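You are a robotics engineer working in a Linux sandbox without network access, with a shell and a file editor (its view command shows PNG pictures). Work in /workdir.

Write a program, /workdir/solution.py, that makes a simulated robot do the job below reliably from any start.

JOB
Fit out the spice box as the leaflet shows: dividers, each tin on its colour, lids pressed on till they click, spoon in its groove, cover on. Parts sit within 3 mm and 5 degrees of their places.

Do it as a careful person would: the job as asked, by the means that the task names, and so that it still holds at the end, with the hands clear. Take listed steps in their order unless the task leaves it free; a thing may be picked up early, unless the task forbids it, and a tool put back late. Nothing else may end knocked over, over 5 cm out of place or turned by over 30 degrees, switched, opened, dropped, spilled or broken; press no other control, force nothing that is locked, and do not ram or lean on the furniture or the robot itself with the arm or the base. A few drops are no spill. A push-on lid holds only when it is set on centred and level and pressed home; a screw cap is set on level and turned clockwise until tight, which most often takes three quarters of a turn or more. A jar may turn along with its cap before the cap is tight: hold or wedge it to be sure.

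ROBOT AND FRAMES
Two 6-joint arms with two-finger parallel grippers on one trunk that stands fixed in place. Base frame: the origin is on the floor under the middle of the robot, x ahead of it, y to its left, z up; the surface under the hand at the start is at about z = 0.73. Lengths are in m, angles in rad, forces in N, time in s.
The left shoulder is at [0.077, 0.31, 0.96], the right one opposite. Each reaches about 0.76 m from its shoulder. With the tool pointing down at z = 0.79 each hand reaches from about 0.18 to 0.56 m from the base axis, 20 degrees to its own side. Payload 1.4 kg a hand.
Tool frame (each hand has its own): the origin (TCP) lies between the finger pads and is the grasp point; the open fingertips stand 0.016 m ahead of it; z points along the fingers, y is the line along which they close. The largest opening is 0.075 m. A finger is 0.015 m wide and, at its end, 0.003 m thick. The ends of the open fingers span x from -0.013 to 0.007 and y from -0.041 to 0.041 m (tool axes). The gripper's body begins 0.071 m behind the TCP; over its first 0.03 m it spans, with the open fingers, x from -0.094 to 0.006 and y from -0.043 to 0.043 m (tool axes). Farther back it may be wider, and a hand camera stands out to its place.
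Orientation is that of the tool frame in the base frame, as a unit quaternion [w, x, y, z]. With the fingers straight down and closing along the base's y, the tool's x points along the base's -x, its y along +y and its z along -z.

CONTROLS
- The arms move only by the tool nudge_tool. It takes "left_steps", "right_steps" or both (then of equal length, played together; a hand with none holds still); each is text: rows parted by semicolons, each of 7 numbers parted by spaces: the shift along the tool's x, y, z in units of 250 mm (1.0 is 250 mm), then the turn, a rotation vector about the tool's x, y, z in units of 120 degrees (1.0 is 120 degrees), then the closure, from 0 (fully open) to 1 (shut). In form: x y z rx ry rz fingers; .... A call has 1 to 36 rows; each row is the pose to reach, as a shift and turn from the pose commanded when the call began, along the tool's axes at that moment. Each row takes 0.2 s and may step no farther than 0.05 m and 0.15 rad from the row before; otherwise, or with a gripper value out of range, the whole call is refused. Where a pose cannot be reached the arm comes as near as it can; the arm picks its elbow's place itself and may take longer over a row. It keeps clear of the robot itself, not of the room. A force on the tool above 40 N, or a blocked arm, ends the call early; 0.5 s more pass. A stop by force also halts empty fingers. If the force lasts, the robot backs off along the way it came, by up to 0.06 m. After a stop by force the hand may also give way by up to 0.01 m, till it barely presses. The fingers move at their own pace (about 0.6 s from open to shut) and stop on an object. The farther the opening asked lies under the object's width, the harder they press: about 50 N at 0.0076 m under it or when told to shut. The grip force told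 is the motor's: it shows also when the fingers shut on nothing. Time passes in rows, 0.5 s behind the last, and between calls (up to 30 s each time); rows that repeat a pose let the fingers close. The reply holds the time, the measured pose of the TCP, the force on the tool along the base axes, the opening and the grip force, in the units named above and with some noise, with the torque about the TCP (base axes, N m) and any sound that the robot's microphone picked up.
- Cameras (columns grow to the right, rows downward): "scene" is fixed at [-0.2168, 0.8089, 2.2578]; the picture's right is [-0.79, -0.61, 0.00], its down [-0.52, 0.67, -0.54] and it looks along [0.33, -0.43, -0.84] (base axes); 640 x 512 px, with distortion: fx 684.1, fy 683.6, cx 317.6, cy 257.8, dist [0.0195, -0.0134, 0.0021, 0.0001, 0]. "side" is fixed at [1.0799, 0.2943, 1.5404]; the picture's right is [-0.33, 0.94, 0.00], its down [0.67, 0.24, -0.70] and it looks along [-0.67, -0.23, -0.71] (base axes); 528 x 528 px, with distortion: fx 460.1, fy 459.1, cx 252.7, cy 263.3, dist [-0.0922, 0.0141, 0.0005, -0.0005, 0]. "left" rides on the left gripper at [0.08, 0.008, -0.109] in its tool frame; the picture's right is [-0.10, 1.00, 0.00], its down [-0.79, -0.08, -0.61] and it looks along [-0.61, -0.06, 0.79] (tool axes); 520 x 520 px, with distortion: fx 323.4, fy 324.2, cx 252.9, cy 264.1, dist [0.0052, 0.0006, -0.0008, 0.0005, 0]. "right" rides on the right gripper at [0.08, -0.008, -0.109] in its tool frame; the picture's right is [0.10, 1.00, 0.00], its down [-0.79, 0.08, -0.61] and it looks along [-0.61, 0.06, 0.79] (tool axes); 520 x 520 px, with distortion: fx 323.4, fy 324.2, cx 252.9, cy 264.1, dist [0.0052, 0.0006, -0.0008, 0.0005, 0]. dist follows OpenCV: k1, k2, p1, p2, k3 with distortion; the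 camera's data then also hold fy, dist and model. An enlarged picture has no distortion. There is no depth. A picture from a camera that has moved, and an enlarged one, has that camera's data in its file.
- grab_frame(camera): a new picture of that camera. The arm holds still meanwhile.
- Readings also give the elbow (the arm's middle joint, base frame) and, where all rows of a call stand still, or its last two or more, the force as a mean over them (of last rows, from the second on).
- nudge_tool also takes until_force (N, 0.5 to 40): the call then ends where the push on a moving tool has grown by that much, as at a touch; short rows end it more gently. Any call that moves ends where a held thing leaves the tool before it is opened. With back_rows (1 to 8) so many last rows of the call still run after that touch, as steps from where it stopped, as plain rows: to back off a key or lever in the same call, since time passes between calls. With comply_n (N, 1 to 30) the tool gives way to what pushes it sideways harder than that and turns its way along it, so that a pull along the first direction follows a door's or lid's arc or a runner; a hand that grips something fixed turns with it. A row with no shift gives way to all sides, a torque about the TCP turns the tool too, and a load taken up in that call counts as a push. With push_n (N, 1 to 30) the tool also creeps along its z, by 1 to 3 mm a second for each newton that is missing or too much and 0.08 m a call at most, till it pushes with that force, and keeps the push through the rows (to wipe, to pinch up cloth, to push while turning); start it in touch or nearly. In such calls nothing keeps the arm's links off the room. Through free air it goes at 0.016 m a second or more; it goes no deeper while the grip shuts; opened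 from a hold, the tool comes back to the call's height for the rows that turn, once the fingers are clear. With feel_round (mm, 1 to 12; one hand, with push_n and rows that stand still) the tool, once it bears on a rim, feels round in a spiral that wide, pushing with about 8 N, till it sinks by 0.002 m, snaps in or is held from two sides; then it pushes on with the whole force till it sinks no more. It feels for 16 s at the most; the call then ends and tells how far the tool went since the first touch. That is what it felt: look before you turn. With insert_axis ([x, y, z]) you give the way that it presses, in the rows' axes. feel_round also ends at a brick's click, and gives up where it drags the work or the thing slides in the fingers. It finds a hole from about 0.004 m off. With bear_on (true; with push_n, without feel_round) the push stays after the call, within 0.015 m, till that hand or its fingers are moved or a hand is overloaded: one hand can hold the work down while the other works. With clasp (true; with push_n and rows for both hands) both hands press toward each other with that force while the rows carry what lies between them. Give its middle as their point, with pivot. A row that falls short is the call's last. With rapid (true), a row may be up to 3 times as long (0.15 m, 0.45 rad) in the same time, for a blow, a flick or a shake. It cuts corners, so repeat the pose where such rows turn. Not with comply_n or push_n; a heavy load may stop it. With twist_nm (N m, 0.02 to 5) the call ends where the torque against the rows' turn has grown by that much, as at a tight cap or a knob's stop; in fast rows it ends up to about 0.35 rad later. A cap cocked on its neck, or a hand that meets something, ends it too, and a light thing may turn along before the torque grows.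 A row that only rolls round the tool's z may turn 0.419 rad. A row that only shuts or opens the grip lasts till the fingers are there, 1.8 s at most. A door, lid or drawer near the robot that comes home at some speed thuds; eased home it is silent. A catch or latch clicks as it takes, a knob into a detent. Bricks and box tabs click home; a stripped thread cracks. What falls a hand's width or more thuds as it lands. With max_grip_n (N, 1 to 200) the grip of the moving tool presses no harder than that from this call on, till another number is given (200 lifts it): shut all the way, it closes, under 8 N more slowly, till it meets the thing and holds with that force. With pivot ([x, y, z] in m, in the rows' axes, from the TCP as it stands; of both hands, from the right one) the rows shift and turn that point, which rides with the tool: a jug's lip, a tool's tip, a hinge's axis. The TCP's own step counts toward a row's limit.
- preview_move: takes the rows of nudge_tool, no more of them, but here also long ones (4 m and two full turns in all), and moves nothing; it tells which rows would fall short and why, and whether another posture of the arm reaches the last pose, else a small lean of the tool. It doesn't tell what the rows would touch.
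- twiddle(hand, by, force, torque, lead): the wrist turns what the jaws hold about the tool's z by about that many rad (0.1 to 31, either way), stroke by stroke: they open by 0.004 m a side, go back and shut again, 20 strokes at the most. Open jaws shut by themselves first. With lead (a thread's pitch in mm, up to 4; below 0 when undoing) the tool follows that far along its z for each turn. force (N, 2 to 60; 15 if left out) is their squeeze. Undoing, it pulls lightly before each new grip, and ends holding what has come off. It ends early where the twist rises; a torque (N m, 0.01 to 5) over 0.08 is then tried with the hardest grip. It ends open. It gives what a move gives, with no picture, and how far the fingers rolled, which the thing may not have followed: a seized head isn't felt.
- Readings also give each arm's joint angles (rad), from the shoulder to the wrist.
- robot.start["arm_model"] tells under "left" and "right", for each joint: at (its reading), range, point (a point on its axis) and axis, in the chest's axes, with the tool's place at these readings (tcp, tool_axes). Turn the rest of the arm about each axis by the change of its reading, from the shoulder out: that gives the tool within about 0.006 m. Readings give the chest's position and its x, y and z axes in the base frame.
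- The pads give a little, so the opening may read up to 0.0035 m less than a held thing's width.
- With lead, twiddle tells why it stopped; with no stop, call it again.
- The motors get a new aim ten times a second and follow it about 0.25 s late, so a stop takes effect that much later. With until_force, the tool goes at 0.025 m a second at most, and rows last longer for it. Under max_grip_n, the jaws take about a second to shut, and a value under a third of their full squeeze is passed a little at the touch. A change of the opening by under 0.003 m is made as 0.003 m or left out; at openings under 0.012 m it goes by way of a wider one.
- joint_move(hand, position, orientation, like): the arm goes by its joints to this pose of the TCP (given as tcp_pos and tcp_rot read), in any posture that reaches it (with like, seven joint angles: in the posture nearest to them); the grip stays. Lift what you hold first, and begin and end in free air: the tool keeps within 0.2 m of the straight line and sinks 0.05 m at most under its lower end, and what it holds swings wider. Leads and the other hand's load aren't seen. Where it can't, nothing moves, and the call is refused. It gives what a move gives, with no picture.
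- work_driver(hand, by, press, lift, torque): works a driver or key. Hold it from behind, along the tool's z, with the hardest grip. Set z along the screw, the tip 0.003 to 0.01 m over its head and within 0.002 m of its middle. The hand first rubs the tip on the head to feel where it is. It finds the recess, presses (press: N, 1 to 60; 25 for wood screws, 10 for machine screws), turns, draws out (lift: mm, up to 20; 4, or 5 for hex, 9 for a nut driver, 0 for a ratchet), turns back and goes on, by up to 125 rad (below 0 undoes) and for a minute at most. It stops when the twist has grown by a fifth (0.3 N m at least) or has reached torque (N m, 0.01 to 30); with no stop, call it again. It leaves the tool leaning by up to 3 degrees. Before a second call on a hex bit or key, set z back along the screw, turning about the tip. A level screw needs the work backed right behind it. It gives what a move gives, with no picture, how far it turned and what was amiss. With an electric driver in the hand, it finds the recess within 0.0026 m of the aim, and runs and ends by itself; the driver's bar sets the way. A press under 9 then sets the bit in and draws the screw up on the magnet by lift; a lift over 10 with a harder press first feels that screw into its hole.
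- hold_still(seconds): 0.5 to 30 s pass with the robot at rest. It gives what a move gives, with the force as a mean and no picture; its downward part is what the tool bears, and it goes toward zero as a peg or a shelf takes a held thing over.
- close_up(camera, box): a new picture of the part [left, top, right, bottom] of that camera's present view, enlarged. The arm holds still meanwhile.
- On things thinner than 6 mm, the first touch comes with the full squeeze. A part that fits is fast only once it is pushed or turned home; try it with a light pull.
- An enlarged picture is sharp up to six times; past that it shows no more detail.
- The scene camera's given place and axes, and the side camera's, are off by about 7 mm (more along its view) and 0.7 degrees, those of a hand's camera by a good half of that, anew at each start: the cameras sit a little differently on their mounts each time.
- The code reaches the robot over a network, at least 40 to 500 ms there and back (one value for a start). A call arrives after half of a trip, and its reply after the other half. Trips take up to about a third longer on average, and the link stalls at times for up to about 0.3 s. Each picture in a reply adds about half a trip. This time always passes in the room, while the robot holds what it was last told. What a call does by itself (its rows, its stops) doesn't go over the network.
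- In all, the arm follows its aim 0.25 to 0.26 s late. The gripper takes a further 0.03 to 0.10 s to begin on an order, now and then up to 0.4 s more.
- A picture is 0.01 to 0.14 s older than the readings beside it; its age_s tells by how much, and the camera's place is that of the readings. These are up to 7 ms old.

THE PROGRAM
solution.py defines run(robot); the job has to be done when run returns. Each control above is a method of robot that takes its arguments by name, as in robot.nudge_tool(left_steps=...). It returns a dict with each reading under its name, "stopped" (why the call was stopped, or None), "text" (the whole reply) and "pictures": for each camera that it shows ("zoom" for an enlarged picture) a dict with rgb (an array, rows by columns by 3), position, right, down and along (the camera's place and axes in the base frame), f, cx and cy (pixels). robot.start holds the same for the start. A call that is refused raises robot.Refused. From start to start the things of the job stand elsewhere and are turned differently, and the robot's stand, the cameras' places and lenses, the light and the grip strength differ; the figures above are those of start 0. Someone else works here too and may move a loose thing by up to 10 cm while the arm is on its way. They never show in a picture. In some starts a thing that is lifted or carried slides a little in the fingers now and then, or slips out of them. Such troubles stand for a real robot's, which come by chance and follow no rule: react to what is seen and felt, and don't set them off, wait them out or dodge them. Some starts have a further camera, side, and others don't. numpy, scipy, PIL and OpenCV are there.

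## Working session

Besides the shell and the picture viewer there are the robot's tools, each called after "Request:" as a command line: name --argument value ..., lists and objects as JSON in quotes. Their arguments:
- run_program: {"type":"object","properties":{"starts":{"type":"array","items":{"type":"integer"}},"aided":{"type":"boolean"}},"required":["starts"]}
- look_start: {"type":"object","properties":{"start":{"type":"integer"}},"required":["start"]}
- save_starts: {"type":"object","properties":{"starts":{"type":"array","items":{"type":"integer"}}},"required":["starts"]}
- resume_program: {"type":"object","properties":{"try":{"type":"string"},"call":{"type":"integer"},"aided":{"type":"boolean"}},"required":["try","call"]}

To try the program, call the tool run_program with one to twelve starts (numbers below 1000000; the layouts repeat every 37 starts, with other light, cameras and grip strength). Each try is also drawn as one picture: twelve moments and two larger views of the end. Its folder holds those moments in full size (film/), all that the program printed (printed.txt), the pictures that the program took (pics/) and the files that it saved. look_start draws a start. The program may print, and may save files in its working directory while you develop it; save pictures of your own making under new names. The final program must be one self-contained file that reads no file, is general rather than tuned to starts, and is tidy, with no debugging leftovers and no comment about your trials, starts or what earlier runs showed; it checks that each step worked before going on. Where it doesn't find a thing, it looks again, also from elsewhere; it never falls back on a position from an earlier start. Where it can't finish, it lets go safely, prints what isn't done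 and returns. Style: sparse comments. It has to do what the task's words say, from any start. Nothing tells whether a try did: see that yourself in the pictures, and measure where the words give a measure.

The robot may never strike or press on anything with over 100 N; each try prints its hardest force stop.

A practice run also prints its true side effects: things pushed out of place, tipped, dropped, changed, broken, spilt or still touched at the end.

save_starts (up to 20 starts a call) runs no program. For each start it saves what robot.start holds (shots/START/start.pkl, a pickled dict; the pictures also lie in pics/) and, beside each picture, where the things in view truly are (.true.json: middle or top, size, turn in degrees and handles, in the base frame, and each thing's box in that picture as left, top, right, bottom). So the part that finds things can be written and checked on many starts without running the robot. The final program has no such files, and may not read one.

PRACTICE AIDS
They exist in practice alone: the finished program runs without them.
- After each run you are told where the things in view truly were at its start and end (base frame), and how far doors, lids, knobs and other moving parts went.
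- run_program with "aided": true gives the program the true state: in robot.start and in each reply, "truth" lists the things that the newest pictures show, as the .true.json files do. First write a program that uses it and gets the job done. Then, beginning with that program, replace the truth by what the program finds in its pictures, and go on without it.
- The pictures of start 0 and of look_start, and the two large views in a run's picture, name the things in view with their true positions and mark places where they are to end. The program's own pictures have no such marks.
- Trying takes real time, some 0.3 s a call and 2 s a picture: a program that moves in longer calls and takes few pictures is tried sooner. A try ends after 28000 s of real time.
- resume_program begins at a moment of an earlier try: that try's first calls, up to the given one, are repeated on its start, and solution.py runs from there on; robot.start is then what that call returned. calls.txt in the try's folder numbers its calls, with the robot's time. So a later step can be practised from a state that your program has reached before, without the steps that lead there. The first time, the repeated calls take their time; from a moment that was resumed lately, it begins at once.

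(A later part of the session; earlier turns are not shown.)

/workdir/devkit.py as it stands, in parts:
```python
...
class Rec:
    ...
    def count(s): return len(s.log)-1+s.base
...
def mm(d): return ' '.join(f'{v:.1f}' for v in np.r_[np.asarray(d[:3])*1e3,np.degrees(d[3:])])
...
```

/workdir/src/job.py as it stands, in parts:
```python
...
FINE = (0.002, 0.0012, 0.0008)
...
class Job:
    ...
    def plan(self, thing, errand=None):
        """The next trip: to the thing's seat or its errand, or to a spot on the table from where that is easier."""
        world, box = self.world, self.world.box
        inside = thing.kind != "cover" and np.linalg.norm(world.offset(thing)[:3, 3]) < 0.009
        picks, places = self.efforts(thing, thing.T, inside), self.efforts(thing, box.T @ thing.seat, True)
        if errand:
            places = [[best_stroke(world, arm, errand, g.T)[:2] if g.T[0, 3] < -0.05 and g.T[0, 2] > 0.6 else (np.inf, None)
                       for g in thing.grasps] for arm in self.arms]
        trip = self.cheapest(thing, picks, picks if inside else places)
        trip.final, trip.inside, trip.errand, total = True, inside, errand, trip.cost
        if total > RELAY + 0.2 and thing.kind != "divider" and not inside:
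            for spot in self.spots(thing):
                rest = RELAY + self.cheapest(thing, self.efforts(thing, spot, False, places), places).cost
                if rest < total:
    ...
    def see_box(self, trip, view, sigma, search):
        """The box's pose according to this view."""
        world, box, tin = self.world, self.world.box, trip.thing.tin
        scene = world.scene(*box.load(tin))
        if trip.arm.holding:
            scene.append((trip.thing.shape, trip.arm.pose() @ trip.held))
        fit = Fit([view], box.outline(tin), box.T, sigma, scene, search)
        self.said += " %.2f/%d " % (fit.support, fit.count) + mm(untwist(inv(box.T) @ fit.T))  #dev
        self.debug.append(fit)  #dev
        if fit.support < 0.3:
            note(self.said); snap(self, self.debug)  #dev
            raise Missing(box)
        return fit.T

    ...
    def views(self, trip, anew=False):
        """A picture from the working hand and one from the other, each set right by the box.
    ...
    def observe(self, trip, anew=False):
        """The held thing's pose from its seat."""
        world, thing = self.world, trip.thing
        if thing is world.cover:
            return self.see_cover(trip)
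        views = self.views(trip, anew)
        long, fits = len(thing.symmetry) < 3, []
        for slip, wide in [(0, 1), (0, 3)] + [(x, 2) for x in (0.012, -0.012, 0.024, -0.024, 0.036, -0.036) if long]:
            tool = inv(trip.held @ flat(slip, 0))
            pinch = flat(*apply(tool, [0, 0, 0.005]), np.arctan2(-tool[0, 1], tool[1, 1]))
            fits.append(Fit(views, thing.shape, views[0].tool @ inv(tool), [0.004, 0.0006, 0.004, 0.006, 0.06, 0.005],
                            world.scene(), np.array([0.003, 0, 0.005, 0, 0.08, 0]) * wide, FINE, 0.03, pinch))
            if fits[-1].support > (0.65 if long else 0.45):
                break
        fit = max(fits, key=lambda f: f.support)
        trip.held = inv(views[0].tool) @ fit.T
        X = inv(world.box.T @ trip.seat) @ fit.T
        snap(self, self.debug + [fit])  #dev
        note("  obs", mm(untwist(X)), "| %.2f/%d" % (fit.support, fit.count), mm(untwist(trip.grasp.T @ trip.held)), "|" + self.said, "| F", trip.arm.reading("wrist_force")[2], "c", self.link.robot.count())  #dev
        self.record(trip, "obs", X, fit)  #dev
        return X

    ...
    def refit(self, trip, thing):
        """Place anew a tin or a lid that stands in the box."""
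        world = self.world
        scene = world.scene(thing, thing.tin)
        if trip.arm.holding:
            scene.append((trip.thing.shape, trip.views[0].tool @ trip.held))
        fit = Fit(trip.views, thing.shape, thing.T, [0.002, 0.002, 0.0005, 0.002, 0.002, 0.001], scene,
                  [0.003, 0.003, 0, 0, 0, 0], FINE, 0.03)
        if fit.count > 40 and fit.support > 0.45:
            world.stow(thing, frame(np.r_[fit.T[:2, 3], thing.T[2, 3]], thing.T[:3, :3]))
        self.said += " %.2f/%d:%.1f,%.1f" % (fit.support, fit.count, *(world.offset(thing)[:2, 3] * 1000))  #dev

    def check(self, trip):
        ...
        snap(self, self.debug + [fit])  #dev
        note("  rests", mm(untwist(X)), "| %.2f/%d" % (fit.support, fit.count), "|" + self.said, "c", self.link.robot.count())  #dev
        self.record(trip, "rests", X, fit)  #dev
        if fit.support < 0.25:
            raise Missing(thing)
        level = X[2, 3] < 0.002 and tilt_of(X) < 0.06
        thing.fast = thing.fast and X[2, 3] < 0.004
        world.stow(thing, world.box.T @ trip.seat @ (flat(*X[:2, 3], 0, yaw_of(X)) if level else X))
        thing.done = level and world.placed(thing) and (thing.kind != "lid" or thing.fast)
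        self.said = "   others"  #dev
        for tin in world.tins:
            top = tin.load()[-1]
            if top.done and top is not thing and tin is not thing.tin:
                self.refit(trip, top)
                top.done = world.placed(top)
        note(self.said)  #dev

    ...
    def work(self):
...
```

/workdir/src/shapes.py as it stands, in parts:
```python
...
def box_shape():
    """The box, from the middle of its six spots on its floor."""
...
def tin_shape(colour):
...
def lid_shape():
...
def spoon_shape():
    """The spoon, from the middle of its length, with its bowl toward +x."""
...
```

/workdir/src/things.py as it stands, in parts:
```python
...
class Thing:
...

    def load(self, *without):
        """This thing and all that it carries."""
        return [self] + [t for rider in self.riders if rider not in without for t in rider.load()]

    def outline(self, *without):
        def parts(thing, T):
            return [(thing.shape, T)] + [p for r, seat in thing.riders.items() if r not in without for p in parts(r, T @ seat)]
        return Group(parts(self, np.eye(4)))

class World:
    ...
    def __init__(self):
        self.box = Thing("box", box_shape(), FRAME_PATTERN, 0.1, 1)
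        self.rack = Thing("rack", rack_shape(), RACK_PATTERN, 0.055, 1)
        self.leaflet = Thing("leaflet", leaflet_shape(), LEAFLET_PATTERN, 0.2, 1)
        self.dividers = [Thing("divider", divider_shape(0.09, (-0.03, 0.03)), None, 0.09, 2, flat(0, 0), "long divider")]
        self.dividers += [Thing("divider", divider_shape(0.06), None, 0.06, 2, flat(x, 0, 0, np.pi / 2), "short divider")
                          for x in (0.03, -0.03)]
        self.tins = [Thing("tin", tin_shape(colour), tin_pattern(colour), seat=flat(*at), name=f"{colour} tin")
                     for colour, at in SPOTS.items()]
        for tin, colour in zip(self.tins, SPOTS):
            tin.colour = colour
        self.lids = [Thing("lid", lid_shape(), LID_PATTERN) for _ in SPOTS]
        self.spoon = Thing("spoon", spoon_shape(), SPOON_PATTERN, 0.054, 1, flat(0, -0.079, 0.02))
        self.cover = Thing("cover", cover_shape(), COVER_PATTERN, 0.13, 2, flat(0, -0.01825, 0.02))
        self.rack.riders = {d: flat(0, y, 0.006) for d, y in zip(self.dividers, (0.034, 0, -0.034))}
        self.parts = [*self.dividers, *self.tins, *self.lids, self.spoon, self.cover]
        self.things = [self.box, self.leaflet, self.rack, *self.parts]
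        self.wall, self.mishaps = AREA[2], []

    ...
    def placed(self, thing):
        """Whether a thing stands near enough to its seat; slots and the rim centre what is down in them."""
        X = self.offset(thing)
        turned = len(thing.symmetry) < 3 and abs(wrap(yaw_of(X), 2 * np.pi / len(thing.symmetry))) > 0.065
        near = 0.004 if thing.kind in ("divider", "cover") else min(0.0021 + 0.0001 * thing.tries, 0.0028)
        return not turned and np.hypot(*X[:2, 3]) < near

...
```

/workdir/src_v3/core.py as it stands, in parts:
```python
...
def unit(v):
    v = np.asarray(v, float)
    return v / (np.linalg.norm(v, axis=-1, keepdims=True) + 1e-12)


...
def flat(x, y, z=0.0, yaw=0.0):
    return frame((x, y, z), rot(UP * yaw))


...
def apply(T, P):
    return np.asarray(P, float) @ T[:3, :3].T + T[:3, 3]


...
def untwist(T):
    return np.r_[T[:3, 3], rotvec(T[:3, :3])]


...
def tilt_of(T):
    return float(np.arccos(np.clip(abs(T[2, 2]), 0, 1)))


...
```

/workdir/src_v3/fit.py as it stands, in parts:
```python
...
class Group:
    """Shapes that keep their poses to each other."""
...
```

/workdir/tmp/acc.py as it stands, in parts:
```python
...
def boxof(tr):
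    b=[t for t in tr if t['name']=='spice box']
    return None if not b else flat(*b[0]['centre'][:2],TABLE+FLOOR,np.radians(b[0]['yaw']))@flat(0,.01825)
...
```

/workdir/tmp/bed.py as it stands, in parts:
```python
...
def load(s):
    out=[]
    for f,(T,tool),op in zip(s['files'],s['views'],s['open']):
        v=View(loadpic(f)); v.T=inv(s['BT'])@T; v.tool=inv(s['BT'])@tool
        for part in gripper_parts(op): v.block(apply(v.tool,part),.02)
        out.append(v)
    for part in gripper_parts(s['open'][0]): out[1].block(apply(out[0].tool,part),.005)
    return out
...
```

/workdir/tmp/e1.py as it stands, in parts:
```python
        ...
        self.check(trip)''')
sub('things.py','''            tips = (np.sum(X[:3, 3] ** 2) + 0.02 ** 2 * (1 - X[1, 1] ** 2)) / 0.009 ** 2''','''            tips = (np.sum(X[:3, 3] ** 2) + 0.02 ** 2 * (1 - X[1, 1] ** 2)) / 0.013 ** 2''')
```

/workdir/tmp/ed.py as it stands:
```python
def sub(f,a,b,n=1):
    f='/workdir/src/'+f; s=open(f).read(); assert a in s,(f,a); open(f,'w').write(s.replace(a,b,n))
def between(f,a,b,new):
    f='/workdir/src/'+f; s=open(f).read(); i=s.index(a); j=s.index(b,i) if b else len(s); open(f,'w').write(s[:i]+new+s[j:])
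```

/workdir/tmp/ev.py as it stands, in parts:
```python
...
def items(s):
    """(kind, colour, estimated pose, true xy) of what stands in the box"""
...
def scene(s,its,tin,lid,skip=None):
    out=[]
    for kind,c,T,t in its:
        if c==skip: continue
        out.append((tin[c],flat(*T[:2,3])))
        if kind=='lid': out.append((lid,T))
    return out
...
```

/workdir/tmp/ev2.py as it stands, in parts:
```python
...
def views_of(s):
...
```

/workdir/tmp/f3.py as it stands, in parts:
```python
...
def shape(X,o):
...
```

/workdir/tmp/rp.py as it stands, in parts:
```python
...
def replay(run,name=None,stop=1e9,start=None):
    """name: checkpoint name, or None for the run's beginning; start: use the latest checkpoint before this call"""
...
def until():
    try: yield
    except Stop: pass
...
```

View /workdir/tmp/a.png

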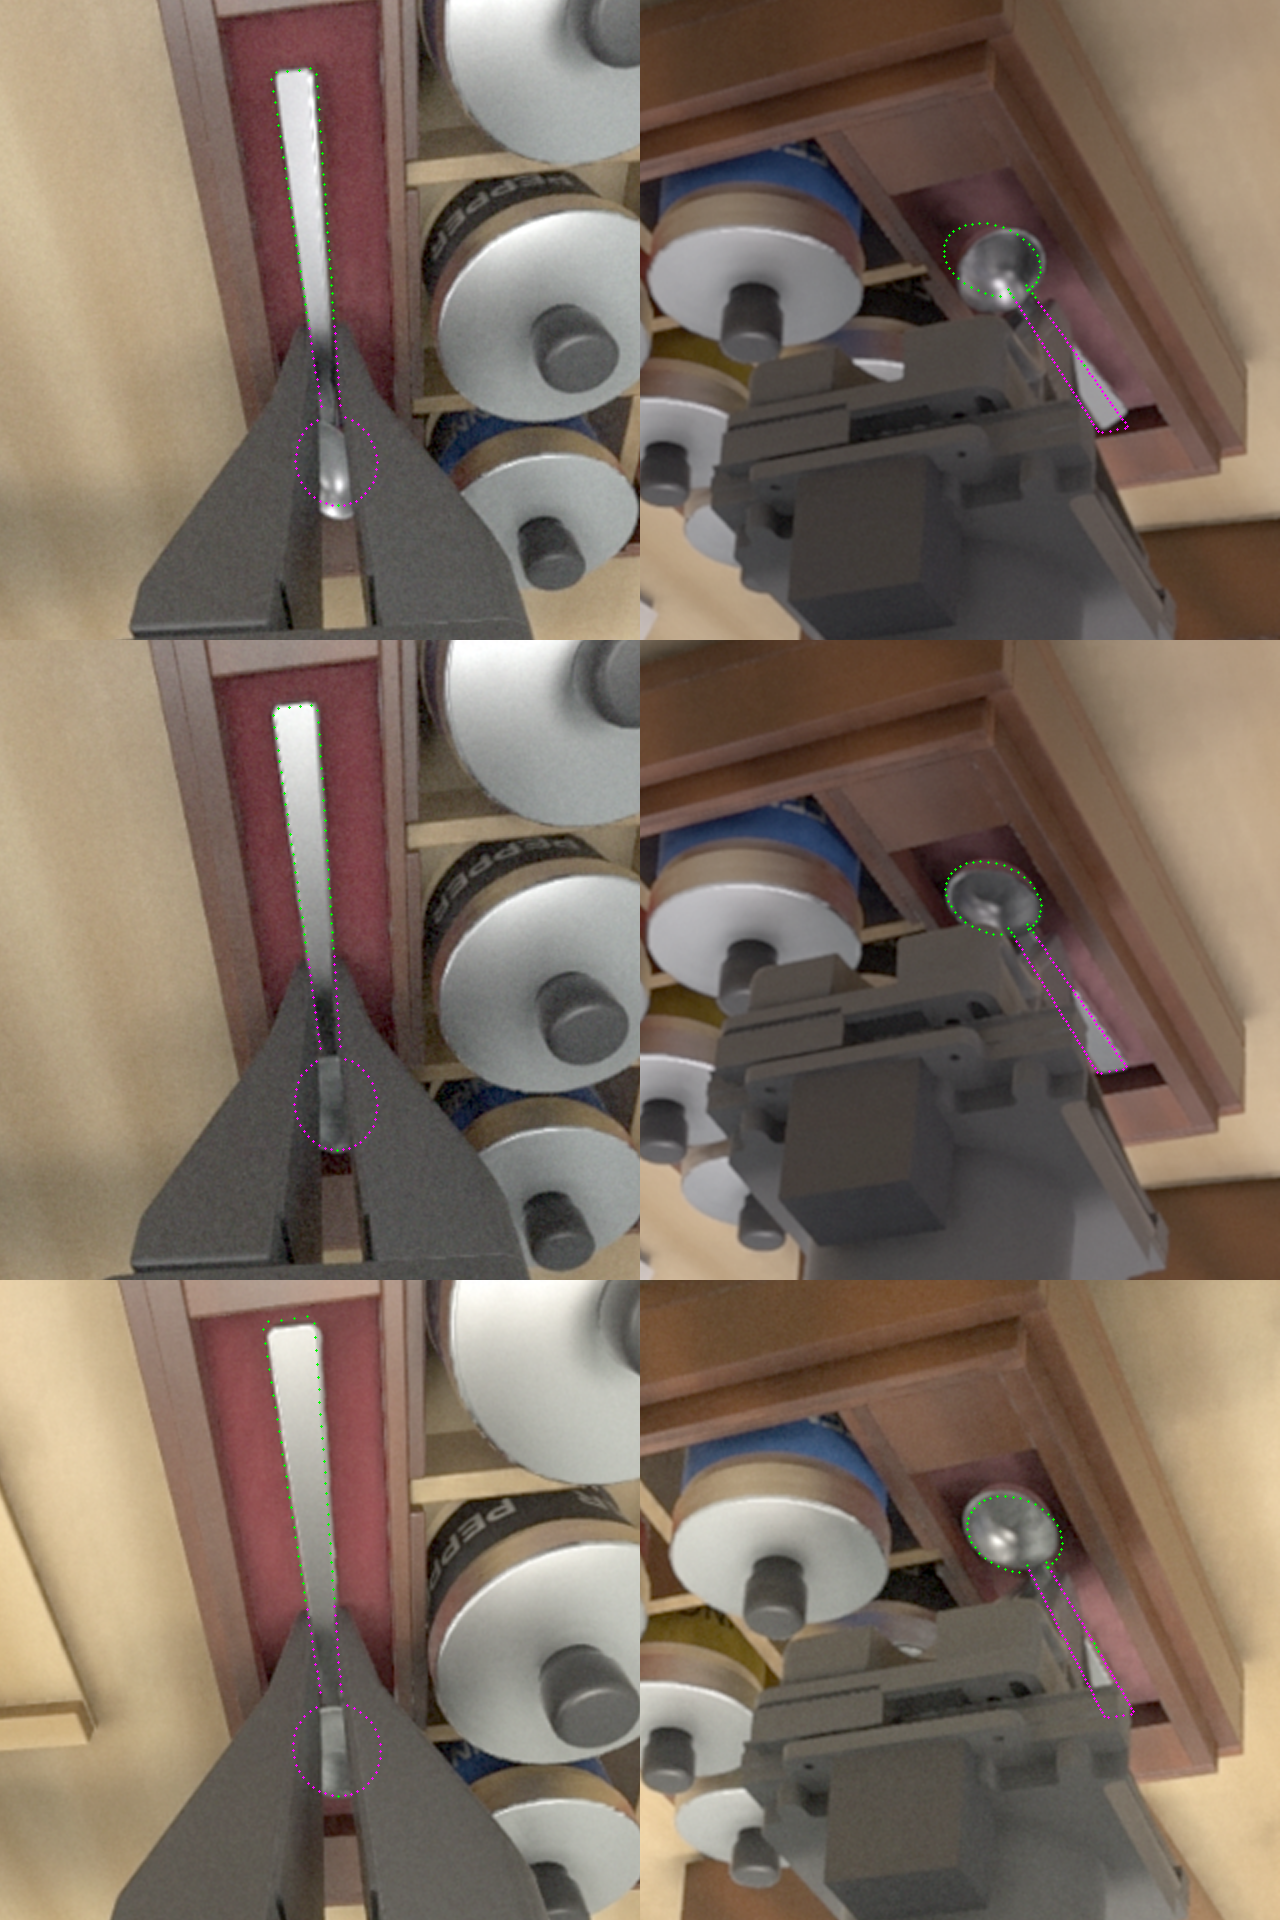

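```bash
cd /workdir && cat > tmp/sp3.py <<'EOF'
from tmp.sp import *
def aligned2(s):
    box,lid,tin=box_shape(),lid_shape(),{c:tin_shape(c) for c in SPOTS}
    V=views_of(s); sc=scene(s,items(s),tin,lid); T=s['t']@flat(0,0,-.003)
    for v in V:
        f=Fit([v],Group([(box,np.eye(4))]+DIV),np.eye(4),[.003]*3+[.01]*3,sc+[(spoon_shape(),T)]); v.T=inv(f.T)@v.T; v.tool=inv(f.T)@v.tool; v.img=None
    return V,[(box,np.eye(4))]+DIV+sc
if not os.path.exists('/workdir/tmp/spv.pkl'): pickle.dump([aligned2(s) for s in SP],open('/workdir/tmp/spv.pkl','wb'))
AV=pickle.load(open('/workdir/tmp/spv.pkl','rb'))
def run(tag,sz=.004,rz=.005,shape=spoon_shape,show=False,roll=.006,sx=.004):
    last=None; E=[]; sh=shape()
    for s,(V,sc) in zip(SP,AV):
        for v in V: v.img=v.rgb.astype(np.float32)
        if s['open'][0]>.009: last=None; continue
        if last is None or last[0]!=s['run'] or s['c']-last[1]>6: held=inv(s['views'][0][1])@s['BT']@s['seat']@s['X']
        fits=[]
        for slip,wide in[(0,1),(0,3)]:
            tool=inv(held@flat(slip,0)); pinch=flat(*apply(tool,[0,0,.0105]),np.arctan2(-tool[0,1],tool[1,1]))
            fits.append(Fit(V,sh,V[0].tool@inv(tool),[sx,.0006,sz,roll,.06,.005],sc,np.array([.003,0,rz,0,.08,0])*[wide,1,1,1,wide,1],FINE,.03,pinch))
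            if fits[-1].support>.65: break
        f=max(fits,key=lambda f:f.count); held=inv(V[0].tool)@f.T; last=s['run'],s['c']
        e=(apply(f.T,[0,0,.003])-s['t'][:3,3])*1e3; E.append([*e,f.support])
        if show: print(s['run'],s['c'],'true',(s['t'][:3,3]-[0,-.079,.023])*1e3,'err',e,'pitch %.1f'%np.degrees(np.arcsin(f.T[2,0])),'%.2f/%d'%(f.support,f.count),'tip in spoon',apply(inv(held),TIP)*1e3)
        for v in V: v.img=None
    E=np.array(E); print(tag,'mean',np.round(E.mean(0),2).tolist(),'rms',np.round(np.sqrt((E[:,:3]**2).mean(0)),2).tolist(),'max',abs(E[:,:3]).max(0))
if __name__=='__main__':
    run('base'); run('z1',.001,.002); run('z.3',.0003,.0,); run('z.1',.0001,0,show=True)
EOF
./py tmp/sp3.py
```

```text
base mean [0.34, -0.14, 0.96, 0.77] rms [1.58, 0.48, 1.89] max [6.9 1.4 6. ]
z1 mean [0.16, -0.13, 0.63, 0.77] rms [1.46, 0.46, 1.24] max [6.3 1.4 3.1]
z.3 mean [0.62, -0.1, 0.16, 0.71] rms [1.08, 0.46, 1.06] max [3.7 1.5 2.3]
043_start11 1121 true [-6.3  1.3 55. ] err [ 0.3 -1.5  1.5] pitch 0.2 0.60/84 tip in spoon [6.9 0.4 0.6]
043_start11 1124 true [-4.1  3.1 22. ] err [ 0.8 -1.4  1.5] pitch 0.1 0.62/88 tip in spoon [5.7 0.3 0.7]
043_start11 1127 true [-3.1  2.9 10. ] err [ 1.4 -1.   1. ] pitch -0.1 0.71/100 tip in spoon [5.4 0.2 0.6]
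043_start11 1130 true [1.7 1.3 1. ] err [ 1.6 -1.2  0.7] pitch 0.5 0.81/111 tip in spoon [5.1 0.1 0.7]
043_start11 1134 true [2.7 1.2 1. ] err [ 1.3 -0.3  0.4] pitch 0.6 0.85/118 tip in spoon [5.3 0.  0.7]
043_start11 1138 true [0.8 1.5 0. ] err [ 1.6 -1.   1. ] pitch 0.6 0.83/116 tip in spoon [5.5 0.  0.7]
043_start20 782 true [-3.9 -1.1 62. ] err [6.1 0.6 0.6] pitch 5.3 0.38/46 tip in spoon [-0.9 -0.2  0.4]
043_start20 785 true [-1.9 -1.  26. ] err [ 8.6  0.2 -0.2] pitch 4.2 0.43/46 tip in spoon [-3.8  0.1  0.6]
043_start20 788 true [ 1.1 -2.   9. ] err [ 0.3 -0.1 -0.9] pitch 3.9 0.44/47 tip in spoon [4.7 0.3 0.8]
043_start20 791 true [17.   2.3  6. ] err [-5.4  0.5 -1.7] pitch 2.9 0.53/51 tip in spoon [10.   0.4  0.7]
043_start20 794 true [20.   3.3  5. ] err [-0.5 -0.6 -3. ] pitch 7.2 0.42/42 tip in spoon [5.  0.4 1.2]
043_start20 798 true [29.1 -2.5 43. ] err [-0.2 -0.3 -2.2] pitch 7.9 0.62/82 tip in spoon [5.1 0.  1.1]
043_start20 801 true [28.1 -0.5 10. ] err [-0.   0.1 -1.8] pitch 7.3 0.63/82 tip in spoon [ 5.3 -0.   1. ]
043_start20 804 true [20.   1.3  5. ] err [ 0.5 -0.3 -2.7] pitch 7.9 0.50/60 tip in spoon [ 4.7 -0.1  1.1]
043_start20 808 true [19.   1.3  5. ] err [ 0.2  0.  -2.8] pitch 7.5 0.54/60 tip in spoon [ 4.7 -0.2  1.1]
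043_start20 812 true [ 7.1 -0.9  1. ] err [ 0.8  0.2 -2.8] pitch 2.8 0.48/48 tip in spoon [ 4.7 -0.2  1.1]
043_start20 816 true [ 8.1 -1.9  1. ] err [ 0.6  0.6 -2.8] pitch 3.3 0.49/49 tip in spoon [ 4.6 -0.3  1.1]
043_start20 820 true [ 8.1 -1.9  1. ] err [ 0.7 -0.1 -2.7] pitch 3.5 0.52/53 tip in spoon [ 4.5 -0.3  1.1]
043_start20 824 true [10.1 -0.8  2. ] err [ 0.5 -0.1 -2.5] pitch 5.5 0.61/60 tip in spoon [ 5.  -0.2  1.1]
043_start20 828 true [19.1  0.3  5. ] err [-0.1  0.4 -3.9] pitch 8.0 0.48/48 tip in spoon [ 5.3 -0.3  1.2]
043_start20 832 true [ 0.1 -1.  51. ] err [ 0.3 -0.5 -3.3] pitch 11.4 0.47/60 tip in spoon [ 5.2 -0.1  1.2]
043_start20 835 true [ 1.  3. 25.] err [-0.2  0.4 -2.9] pitch 4.9 0.44/44 tip in spoon [ 5.1 -0.4  1.2]
043_start20 838 true [ 1.1 -3.   4. ] err [ 0.2  0.5 -2.8] pitch 7.1 0.49/48 tip in spoon [ 5.3 -0.4  1.2]
043_start20 842 true [-0.9 -2.   2. ] err [ 0.2  0.3 -2.6] pitch 5.4 0.72/71 tip in spoon [ 4.9 -0.1  1. ]
043_start20 846 true [-1.9 -1.   2. ] err [-0.1 -0.1 -2.8] pitch 4.5 0.65/64 tip in spoon [ 4.8 -0.2  1. ]
043_start20 850 true [0. 1. 1.] err [ 0.3  0.3 -2.2] pitch 3.5 0.61/60 tip in spoon [ 4.8 -0.1  1. ]
043_start20 854 true [-2.9 -1.1  1. ] err [ 0.9  0.3 -2.5] pitch 3.7 0.62/61 tip in spoon [ 4.7 -0.1  0.9]
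043_start20 866 true [-2.9 -1.1  0. ] err [ 0.3 -0.3  2.1] pitch -1.8 0.73/76 tip in spoon [ 4.8 -0.2 -1.3]
043_start20 870 true [ 0.1 -3.   0. ] err [0.2 0.2 2.3] pitch -1.4 0.71/77 tip in spoon [ 4.5 -0.2 -1.3]
043_start20 874 true [4.  2.1 1. ] err [ 1.2 -0.2  1.4] pitch -0.3 0.71/81 tip in spoon [ 3.3 -0.1 -1.3]
043_start20 878 true [-1.  1.  0.] err [1.3 0.4 2.3] pitch -0.9 0.69/79 tip in spoon [ 3.4 -0.1 -1.3]
043_start20 882 true [-4.9 -0.1  0. ] err [1.8 0.4 2.2] pitch -1.0 0.69/79 tip in spoon [ 3.4 -0.1 -1.3]
043_start20 886 true [-5.9 -0.1  0. ] err [1.4 0.3 2.2] pitch -0.8 0.68/78 tip in spoon [ 3.1 -0.1 -1.3]
043_start20 890 true [-5.   0.9  0. ] err [ 1.4 -0.2  2.2] pitch -0.7 0.73/83 tip in spoon [ 3.  -0.1 -1.3]
043_start20 902 true [-6.   0.9  0. ] err [ 2.  -0.4  0.8] pitch 0.6 0.85/92 tip in spoon [2.6 0.  0.1]
043_start20 906 true [-6.   0.9  0. ] err [0.7 0.1 0.9] pitch -0.0 0.85/91 tip in spoon [ 3.9 -0.1  0.1]
043_start20 910 true [-3.9 -1.1  0. ] err [ 0.1 -0.   0.8] pitch -0.4 0.79/84 tip in spoon [ 4.1 -0.1  0.1]
043_start20 914 true [1.1 0.  0. ] err [-0.2 -0.   0.5] pitch 0.1 0.87/91 tip in spoon [ 4.1 -0.2  0.1]
043_start20 918 true [ 1.1 -1.   0. ] err [-0.4  0.4  0.5] pitch -0.5 0.88/90 tip in spoon [ 4.4 -0.2  0.1]
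043_start20 922 true [-1.9 -1.   0. ] err [-0.3  0.4  0.4] pitch 0.0 0.86/90 tip in spoon [ 4.3 -0.2  0.1]
043_start23 1052 true [ 4.1  2.1 59. ] err [ 0.1 -0.6  0.3] pitch 0.3 0.61/69 tip in spoon [13.1  0.   1.6]
043_start23 1055 true [ 1.1  1.  27. ] err [-0.3 -0.6  0.8] pitch 0.1 0.62/70 tip in spoon [13.4  0.   1.6]
043_start23 1058 true [ 1.1  0.  10. ] err [-0.2  0.1  1.6] pitch -0.6 0.52/58 tip in spoon [13.9 -0.   1.6]
043_start23 1061 true [11.1  1.4  2. ] err [-0.6  0.8  1.6] pitch 0.8 0.76/84 tip in spoon [14.2 -0.4  1.8]
043_start23 1065 true [10.2 -2.7  3. ] err [ 1.  -0.3  0.9] pitch 2.2 0.61/70 tip in spoon [14.3 -0.3  1.9]
043_start23 1069 true [-0.9 -0.1  1. ] err [ 0.  -0.   0.4] pitch -1.5 0.77/85 tip in spoon [13.4 -0.3  1.8]
043_start27 1138 true [-4. -5. 63.] err [0.3 0.1 1. ] pitch -0.9 0.42/48 tip in spoon [ 6.4  0.  -1.1]
043_start27 1141 true [-2. -1. 26.] err [ 2.  -0.3  0.2] pitch 0.9 0.81/87 tip in spoon [ 4.4 -0.2 -1.1]
043_start27 1144 true [-5. -1. 10.] err [ 2.2 -0.1  0.5] pitch 0.2 0.90/93 tip in spoon [ 4.3 -0.3 -1.1]
043_start27 1147 true [-6. -0.  1.] err [2.4 0.5 0.6] pitch -0.6 0.86/84 tip in spoon [ 4.5 -0.2 -1.1]
043_start27 1151 true [-2.  2.  1.] err [ 2.4 -0.2  0.5] pitch 0.8 0.86/86 tip in spoon [ 4.4 -0.2 -1.1]
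043_start27 1155 true [-1. -2.  0.] err [ 1.9 -0.2  0.8] pitch 0.7 0.86/86 tip in spoon [ 4.3 -0.2 -1.1]
043_start34 886 true [ 2.  1. 58.] err [ 0.5  0.3 -0.8] pitch 1.2 0.62/77 tip in spoon [-38.5  -0.4   1.9]
043_start34 889 true [-1.  2. 26.] err [ 0.8 -0.3 -0.7] pitch 0.8 0.77/95 tip in spoon [-38.7  -0.3   1.9]
043_start34 892 true [-2. -1. 11.] err [ 0.2 -0.  -0.3] pitch 0.2 0.90/112 tip in spoon [-38.7  -0.3   1.9]
043_start34 895 true [1. 2. 2.] err [ 0.5 -0.5  0.2] pitch 0.6 0.89/112 tip in spoon [-38.9  -0.2   1.9]
043_start34 899 true [ 1. -0.  0.] err [ 0.1 -0.5 -0.1] pitch 0.9 0.88/110 tip in spoon [-38.8  -0.3   1.9]
/043_start5 799 true [ 2.5 -1.1 58. ] err [ 1.5 -0.6 -0.4] pitch 2.6 0.62/63 tip in spoon [4.3 0.6 0.3]
/043_start5 802 true [-0.6 -0.4 28. ] err [ 1.8 -0.  -0.4] pitch 0.9 0.66/65 tip in spoon [4.1 0.4 0.3]
/043_start5 805 true [-0.6 -0.4  9. ] err [ 1.8  0.1 -1.1] pitch 0.9 0.53/48 tip in spoon [3.9 0.4 0.3]
/043_start5 808 true [-1.7  0.5  3. ] err [ 0.3 -0.  -0.7] pitch 0.2 0.70/62 tip in spoon [5.6 0.4 0.3]
/043_start5 812 true [-1.8  1.5  0. ] err [ 0.  -0.4 -0.4] pitch 0.2 0.72/64 tip in spoon [5.7 0.3 0.3]
/043_start9 1022 true [-0.7 -2.1 63. ] err [ 1.3 -0.2 -1.4] pitch 1.3 0.53/63 tip in spoon [ 4.1 -0.2  1.7]
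/043_start9 1025 true [ 0.3 -2.1 26. ] err [-0.  -0.3 -1.7] pitch 1.2 0.47/56 tip in spoon [ 4.2 -0.4  1.7]
/043_start9 1028 true [ 0.1  1.9 14. ] err [ 0.9 -0.  -1.5] pitch 1.6 0.57/65 tip in spoon [ 4.1 -0.4  1.7]
/043_start9 1031 true [-1.8 -0.2  0. ] err [-0.   0.1 -1.4] pitch 1.8 0.50/54 tip in spoon [ 4.2 -0.3  1.6]
z.1 mean [0.77, -0.1, -0.38, 0.66] rms [1.76, 0.47, 1.72] max [8.6 1.5 3.9]
```

```bash
cd /workdir && cat > tmp/p2.py <<'EOF'
from tmp.ed import *
f='job.py'
sub(f,'''        world, box, tin = self.world, self.world.box, trip.thing.tin
        scene = world.scene(*box.load(tin))
''','''        world, box = self.world, self.world.box
        fixed = [divider for divider in world.dividers if divider.done]
        scene = world.scene(box, *fixed)
''')
sub(f,'''        fit = Fit([view], box.outline(tin), box.T, sigma, scene, search)
''','''        shape = Group([(box.shape, np.eye(4))] + [(divider.shape, divider.seat) for divider in fixed])
        fit = Fit([view], shape, box.T, sigma, scene, search)
''')
between(f,'        long, fits = len(thing.symmetry) < 3, []','        trip.held = inv(views[0].tool) @ fit.T','''        long, fits = len(thing.symmetry) < 3, []
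        sink = 0.004 if thing is not world.spoon else 0.002 if anew and not trip.inside else 0.0005
        for slip, wide in [(0, 1), (0, 3)] + [(x, 2) for x in (0.012, -0.012, 0.024, -0.024, 0.036, -0.036) if long]:
            tool = inv(trip.held @ flat(slip, 0))
            pinch = flat(*apply(tool, [0, 0, 0.007]), np.arctan2(-tool[0, 1], tool[1, 1]))
            fit = Fit(views, thing.shape, views[0].tool @ inv(tool), [0.004, 0.0006, sink, 0.006, 0.06, 0.005],
                      world.scene(), np.array([0.003, 0, 1.2 * sink, 0, 0.08, 0]) * wide, FINE, 0.03, pinch)
            fits.append((fit.count * (1 - 6 * abs(slip)), fit))
            if fit.support > (0.65 if long else 0.55):
                break
        fit = max(fits, key=lambda found: found[0])[1]
''')
sub(f,'''        """Place anew a tin or a lid that stands in the box."""''','''        """Place anew a thing that stands level in the box."""''')
sub(f,'''thing.T, [0.002, 0.002, 0.0005, 0.002, 0.002, 0.001], scene,
                  [0.003, 0.003, 0, 0, 0, 0], FINE, 0.03)
        if fit.count > 40''','''thing.T, [0.002, 0.002, 0.0001, 0.001, 0.001, 0.001], scene,
                  [0.003, 0.003, 0, 0, 0, 0], FINE, 0.03)
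        if fit.count > 40''')
sub(f,'''        thing.done = level and world.placed(thing) and (thing.kind != "lid" or thing.fast)
        self.said = "   others"  #dev
''','''        self.said = "   self/others"  #dev
        if level:
            self.refit(trip, thing)
        thing.done = level and world.placed(thing) and (thing.kind != "lid" or thing.fast)
''')
f='things.py'
sub(f,'''    def load(self, *without):
        """This thing and all that it carries."""
        return [self] + [t for rider in self.riders if rider not in without for t in rider.load()]

    def outline(self, *without):
        def parts(thing, T):
            return [(thing.shape, T)] + [p for r, seat in thing.riders.items() if r not in without for p in parts(r, T @ seat)]
''','''    def load(self):
        """This thing and all that it carries."""
        return [self] + [t for rider in self.riders for t in rider.load()]

    def outline(self):
        def parts(thing, T):
            return [(thing.shape, T)] + [p for rider, seat in thing.riders.items() for p in parts(rider, T @ seat)]
''')
sub(f,'min(0.0021 + 0.0001 * thing.tries, 0.0028)','min(0.0019 + 0.0001 * thing.tries, 0.0025)')
sub(f,'flat(0, -0.01825, 0.02)','flat(0, -0.0182, 0.02)')
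EOF
cat tmp/ed.py; ./py tmp/p2.py && cat > tmp/cv.py <<'EOF'
from tmp.rp import *
from tmp.acc import boxof
import job as jb
for run in sys.argv[1:]:
    J=replay('043_start'+run,'s15'); W=J.world; P=J.link.robot; print('==',run)
    old=Job.see_cover
    def see(s,trip):
        X=old(s,trip); tr=P.L[P.i][2]['truth']; B=boxof(tr); c=[t for t in tr if 'cover' in t['name']]; ray=unit(apply(inv(W.box.T@trip.seat),trip.views[0].T[:3,3])-[0,0,.03])
        if B is not None and c:
            t=(apply(inv(B@flat(0,-.00025)@trip.seat),c[0]['centre'])-[0,0,.0373])*1e3; e=apply(X,[0,0,.0373])*1e3-[0,0,37.3]-t
            print(P.count(),'obs',mm(untwist(X)),'| true',t,c[0]['tilt'],c[0]['foot_top_z'],'| along %.1f'%(e@ray),'across',e-ray*(e@ray))
        return X
    Job.see_cover=see; jb.seated=lambda X:X[2,3]<.0025 and tilt_of(X)<.014
    with until(): J.work()
    Job.see_cover=old
EOF
./py tmp/cv.py 9 23 34 20 27
```

```text
def sub(f,a,b,n=1):
    f='/workdir/src/'+f; s=open(f).read(); assert a in s,(f,a); open(f,'w').write(s.replace(a,b,n))
def between(f,a,b,new):
    f='/workdir/src/'+f; s=open(f).read(); i=s.index(a); j=s.index(b,i) if b else len(s); open(f,'w').write(s[:i]+new+s[j:])
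== 9
1047 obs -0.8 3.3 59.3 0.7 -0.1 -0.7 | true [-1.2  2.7 58.7] 1 [0.817, 0.895] | along 0.1 across [0.4 0.1 0.5]
1049 obs 1.0 -2.0 37.3 4.1 -3.7 -0.0 | true [-1.8 -4.3 36.7] 5 [0.784, 0.884] | along -0.3 across [ 0.2 -0.3  0.5]
1051 obs 1.6 -8.4 28.2 3.4 -4.1 0.5 | true [ -1.5 -10.3  27.7] 5 [0.776, 0.875] | along -0.3 across [ 0.2 -0.2  0.5]
1053 obs -1.3 -4.2 7.6 2.8 -1.9 0.6 | true [-3.7 -5.4  7.7] 3 [0.76, 0.85] | along -1.3 across [ 0.2 -0.3  0.4]
1055 obs 0.9 -1.5 4.4 2.8 -0.0 0.9 | true [ 0.2 -3.2  4.7] 3 [0.76, 0.844] | along -0.8 across [0.1 0.2 0.1]
1057 obs 1.4 -0.2 0.4 -0.2 0.2 0.5 | true [ 1.  -0.1  0.7] 0 [0.76, 0.836] | along -0.5 across [ 0.1  0.2 -0. ]
diverged at 1059 close_up nudge_tool
== 23
1089 obs -0.5 1.4 61.2 0.8 -0.2 -0.9 | true [-1.1  2.2 61.7] 1 [0.82, 0.897] | along -1.1 across [-0.4 -0.8  0.1]
1091 obs 4.4 11.0 37.1 -2.1 2.2 0.3 | true [ 4.5 13.4 37.7] 3 [0.79, 0.879] | along -1.8 across [ 0.  -0.3  0.2]
1093 obs 0.3 4.2 33.3 -3.0 2.9 0.3 | true [ 1.8  7.3 33.7] 4 [0.784, 0.878] | along -1.1 across [-0.4 -0.7  0. ]
1095 obs 1.8 8.3 9.6 -2.5 2.8 0.2 | true [ 2.6 10.3  9.7] 4 [0.761, 0.853] | along -0.9 across [ 0.2 -0.   0.3]
1097 obs 0.3 -1.8 7.6 -2.2 1.6 -0.0 | true [-0.   0.2  7.7] 3 [0.761, 0.849] | along -1.3 across [0.4 0.  0.5]
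1099 obs 0.3 -2.0 3.3 0.6 -1.8 -0.0 | true [-2.  -0.9  3.7] 2 [0.76, 0.843] | along -1.6 across [-0.2 -0.9  0.5]
1101 obs 0.1 -2.0 1.6 0.2 -1.1 -0.0 | true [-1.  -0.8  1.7] 1 [0.76, 0.839] | along -0.9 across [-0.3 -0.9  0.4]
1103 obs -6.2 -2.3 24.0 0.4 -0.5 -0.3 | true [-7.  -1.  24.7] 1 [0.783, 0.861] | along -1.3 across [-0.5 -1.   0. ]
1105 obs -8.4 7.5 37.8 -2.1 -3.4 -0.1 | true [-11.3   9.8  37.7] 4 [0.788, 0.882] | along -0.9 across [ 0.1 -0.6  0.5]
1107 obs -6.9 4.2 33.0 -2.9 -3.8 0.0 | true [-10.2   6.8  33.7] 5 [0.782, 0.879] | along -1.4 across [-0.2 -0.2 -0.1]
1109 obs -2.5 4.3 11.7 -2.7 -3.9 0.3 | true [-6.2  7.  11.7] 5 [0.761, 0.858] | along -1.4 across [ 0.2 -0.3  0.6]
1111 obs 2.0 -1.9 9.0 -2.0 -2.8 0.0 | true [-1.   0.2  9.7] 4 [0.761, 0.853] | along -1.6 across [-0.  -0.1  0. ]
1113 obs 1.9 -2.3 2.5 1.1 0.3 -0.0 | true [ 1.1 -1.8  2.7] 1 [0.761, 0.84] | along -1.4 across [ 0.  -0.7  0.6]
1115 obs 1.8 -2.3 0.9 0.2 0.1 0.0 | true [ 1.  -0.8  1.7] 0 [0.761, 0.837] | along -1.8 across [-0.5 -1.   0.1]
1118 obs 1.7 -2.4 -0.5 0.2 0.1 -0.0 | true [ 1.  -0.8  0.7] 0 [0.76, 0.835] | along -1.9 across [-0.7 -1.  -0.2]
== 34
913 obs -0.2 -0.4 58.0 -0.6 0.0 -0.7 | true [ 1.  -0.8 58.7] 0 [0.818, 0.894] | along -1.6 across [-0.   0.2  0.2]
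915 obs 0.3 8.4 40.6 -3.1 3.3 0.5 | true [ 4.  10.2 41.7] 4 [0.791, 0.886] | along -1.9 across [-0.2 -0.6 -0.2]
917 obs 1.4 2.4 20.0 -3.6 3.8 0.3 | true [ 5.   4.2 20.7] 5 [0.769, 0.867] | along -1.5 across [-0.  -0.1 -0. ]
919 obs 2.1 3.5 10.4 -1.6 3.1 -0.0 | true [ 6.   4.2 11.7] 3 [0.764, 0.854] | along -2.3 across [-0.2 -0.5 -0.2]
921 obs 5.2 5.1 7.7 -3.1 3.2 0.0 | true [9.  6.2 8.7] 4 [0.759, 0.853] | along -2.3 across [-0.1  0.   0.1]
923 obs 4.5 4.2 6.9 -1.5 1.2 0.5 | true [7.  4.2 7.7] 2 [0.764, 0.847] | along -2.1 across [-0.1  0.2  0.3]
925 obs -2.4 -0.6 0.7 0.8 -0.1 -0.0 | true [-1.  -1.8  1.7] 1 [0.76, 0.838] | along -1.9 across [-0. -0. -0.]
927 obs -2.3 -0.5 1.9 0.1 0.0 -0.0 | true [-1.  -0.8  2.7] 0 [0.762, 0.838] | along -1.4 across [-0.2 -0.4 -0. ]
929 obs -4.6 -4.0 24.8 -0.7 0.4 0.1 | true [-3.  -3.8 25.7] 1 [0.784, 0.862] | along -1.6 across [-0.1 -0.4 -0.1]
931 obs -6.1 7.0 44.6 -2.6 -2.8 0.4 | true [-7.   8.2 45.7] 4 [0.797, 0.889] | along -1.5 across [ 0.2 -0.1 -0.4]
933 obs -6.4 -1.1 18.2 -3.9 -3.0 0.4 | true [-7.   1.2 18.7] 5 [0.768, 0.865] | along -1.5 across [-0.3 -0.3  0.1]
935 obs -4.5 5.3 12.2 -3.1 -3.1 0.3 | true [-4.   6.2 14.7] 4 [0.764, 0.859] | along -3.7 across [ 0.2 -0.4 -0.7]
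937 obs -0.2 -0.5 6.4 -2.3 -2.0 -0.1 | true [0.  0.2 7.7] 3 [0.761, 0.849] | along -2.1 across [ 0.1 -0.1 -0.2]
939 obs 0.0 -0.4 1.9 0.8 0.8 -0.0 | true [ 2.  -1.8  2.7] 1 [0.76, 0.841] | along -1.9 across [-0.1  0.1  0.2]
941 obs -0.0 -0.5 1.2 0.4 0.7 -0.1 | true [ 2.  -1.8  2.7] 1 [0.76, 0.84] | along -2.4 across [ 0.2  0.1 -0.2]
943 obs 1.1 -2.5 26.5 -0.2 0.5 -0.1 | true [ 3.  -2.8 27.7] 1 [0.786, 0.864] | along -2.0 across [-0.1 -0.3 -0.2]
945 obs 3.0 1.4 40.7 -3.9 3.4 0.2 | true [ 6.   3.2 41.7] 5 [0.79, 0.888] | along -1.5 across [ 0.3  0.1 -0.3]
947 obs 2.6 2.4 24.4 -4.0 3.7 0.3 | true [ 6.   4.2 25.7] 5 [0.773, 0.873] | along -1.9 across [ 0.3  0.1 -0.4]
949 obs 4.1 7.1 10.1 -2.2 2.9 0.1 | true [ 7.   8.2 11.7] 4 [0.763, 0.854] | along -1.8 across [ 0.4 -0.3 -0.7]
951 obs -1.7 1.3 8.9 -1.6 2.2 -0.0 | true [1.  1.2 9.7] 3 [0.764, 0.851] | along -1.9 across [0.1 0.3 0.1]
953 obs -1.8 -0.4 -0.1 0.0 -0.4 -0.0 | true [-1.  -0.8  0.7] 0 [0.76, 0.837] | along -1.4 across [-0.  -0.2 -0.1]
956 obs -1.9 -0.4 -1.1 -0.2 -0.1 -0.0 | true [-1.  -0.8  0.7] 0 [0.76, 0.835] | along -1.9 across [ 0.5 -0.2 -0.8]
== 20
936 obs 8.5 2.1 55.4 1.3 -1.1 -0.2 | true [ 7.   1.9 55.7] 2 [0.811, 0.894] | along -1.1 across [-0.  -0.3  0.2]
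938 obs 1.4 -5.1 39.6 3.2 -3.7 -0.1 | true [-1.9 -6.2 39.7] 5 [0.788, 0.885] | along -1.2 across [-0.  -0.5  0.3]
940 obs 1.9 -2.2 23.1 3.6 -4.2 -0.1 | true [-1.9 -4.2 23.7] 6 [0.771, 0.871] | along -1.4 across [ 0.1  0.3 -0.1]
942 obs -2.9 -3.5 7.7 3.1 -2.1 0.0 | true [-5.9 -4.3  7.7] 4 [0.76, 0.851] | along -1.8 across [ 0.2 -0.4  0.8]
944 obs 1.5 0.3 7.2 2.5 -2.1 0.1 | true [-1.  -0.2  7.7] 3 [0.76, 0.85] | along -1.6 across [-0.1 -0.5  0.2]
946 obs 2.4 0.4 -0.2 0.2 0.2 0.1 | true [1.  0.8 0.7] 0 [0.76, 0.835] | along -1.9 across [ 0.1  0.2 -0. ]
949 obs 2.4 0.3 -0.3 0.2 0.2 0.1 | true [1.  0.8 0.7] 0 [0.76, 0.835] | along -1.9 across [ 0.   0.2 -0.1]
== 27
1173 obs 2.0 1.5 62.2 0.2 -0.0 -1.0 | true [ 0.   1.8 62.7] 0 [0.822, 0.898] | along -1.9 across [0.4 0.3 0.4]
1175 obs -2.6 -3.7 42.2 2.6 -3.1 -0.1 | true [-6.  -4.2 42.7] 4 [0.793, 0.887] | along -1.8 across [-0.1 -0.5  0.3]
1177 obs -0.2 1.0 24.5 3.4 -3.8 -0.1 | true [-4.  -0.2 24.7] 5 [0.773, 0.872] | along -1.6 across [ 0.1 -0.4  0.5]
1179 obs -4.1 -2.4 11.0 2.8 -3.6 -0.1 | true [-8.  -3.2 11.7] 5 [0.761, 0.857] | along -2.0 across [-0.  -0.2  0.1]
1181 obs -2.2 0.2 6.3 -0.0 -3.4 0.3 | true [-6.   0.8  6.7] 4 [0.76, 0.848] | along -1.7 across [0.3 0.1 0.4]
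1183 obs 2.8 0.0 0.7 -0.3 0.1 0.0 | true [1.  0.8 1.7] 0 [0.76, 0.837] | along -2.2 across [0.2 0.2 0.1]
1186 obs 2.7 0.0 -0.5 0.1 0.2 -0.0 | true [1.  0.8 0.7] 0 [0.76, 0.835] | along -2.3 across [-0.   0.  -0.1]
```

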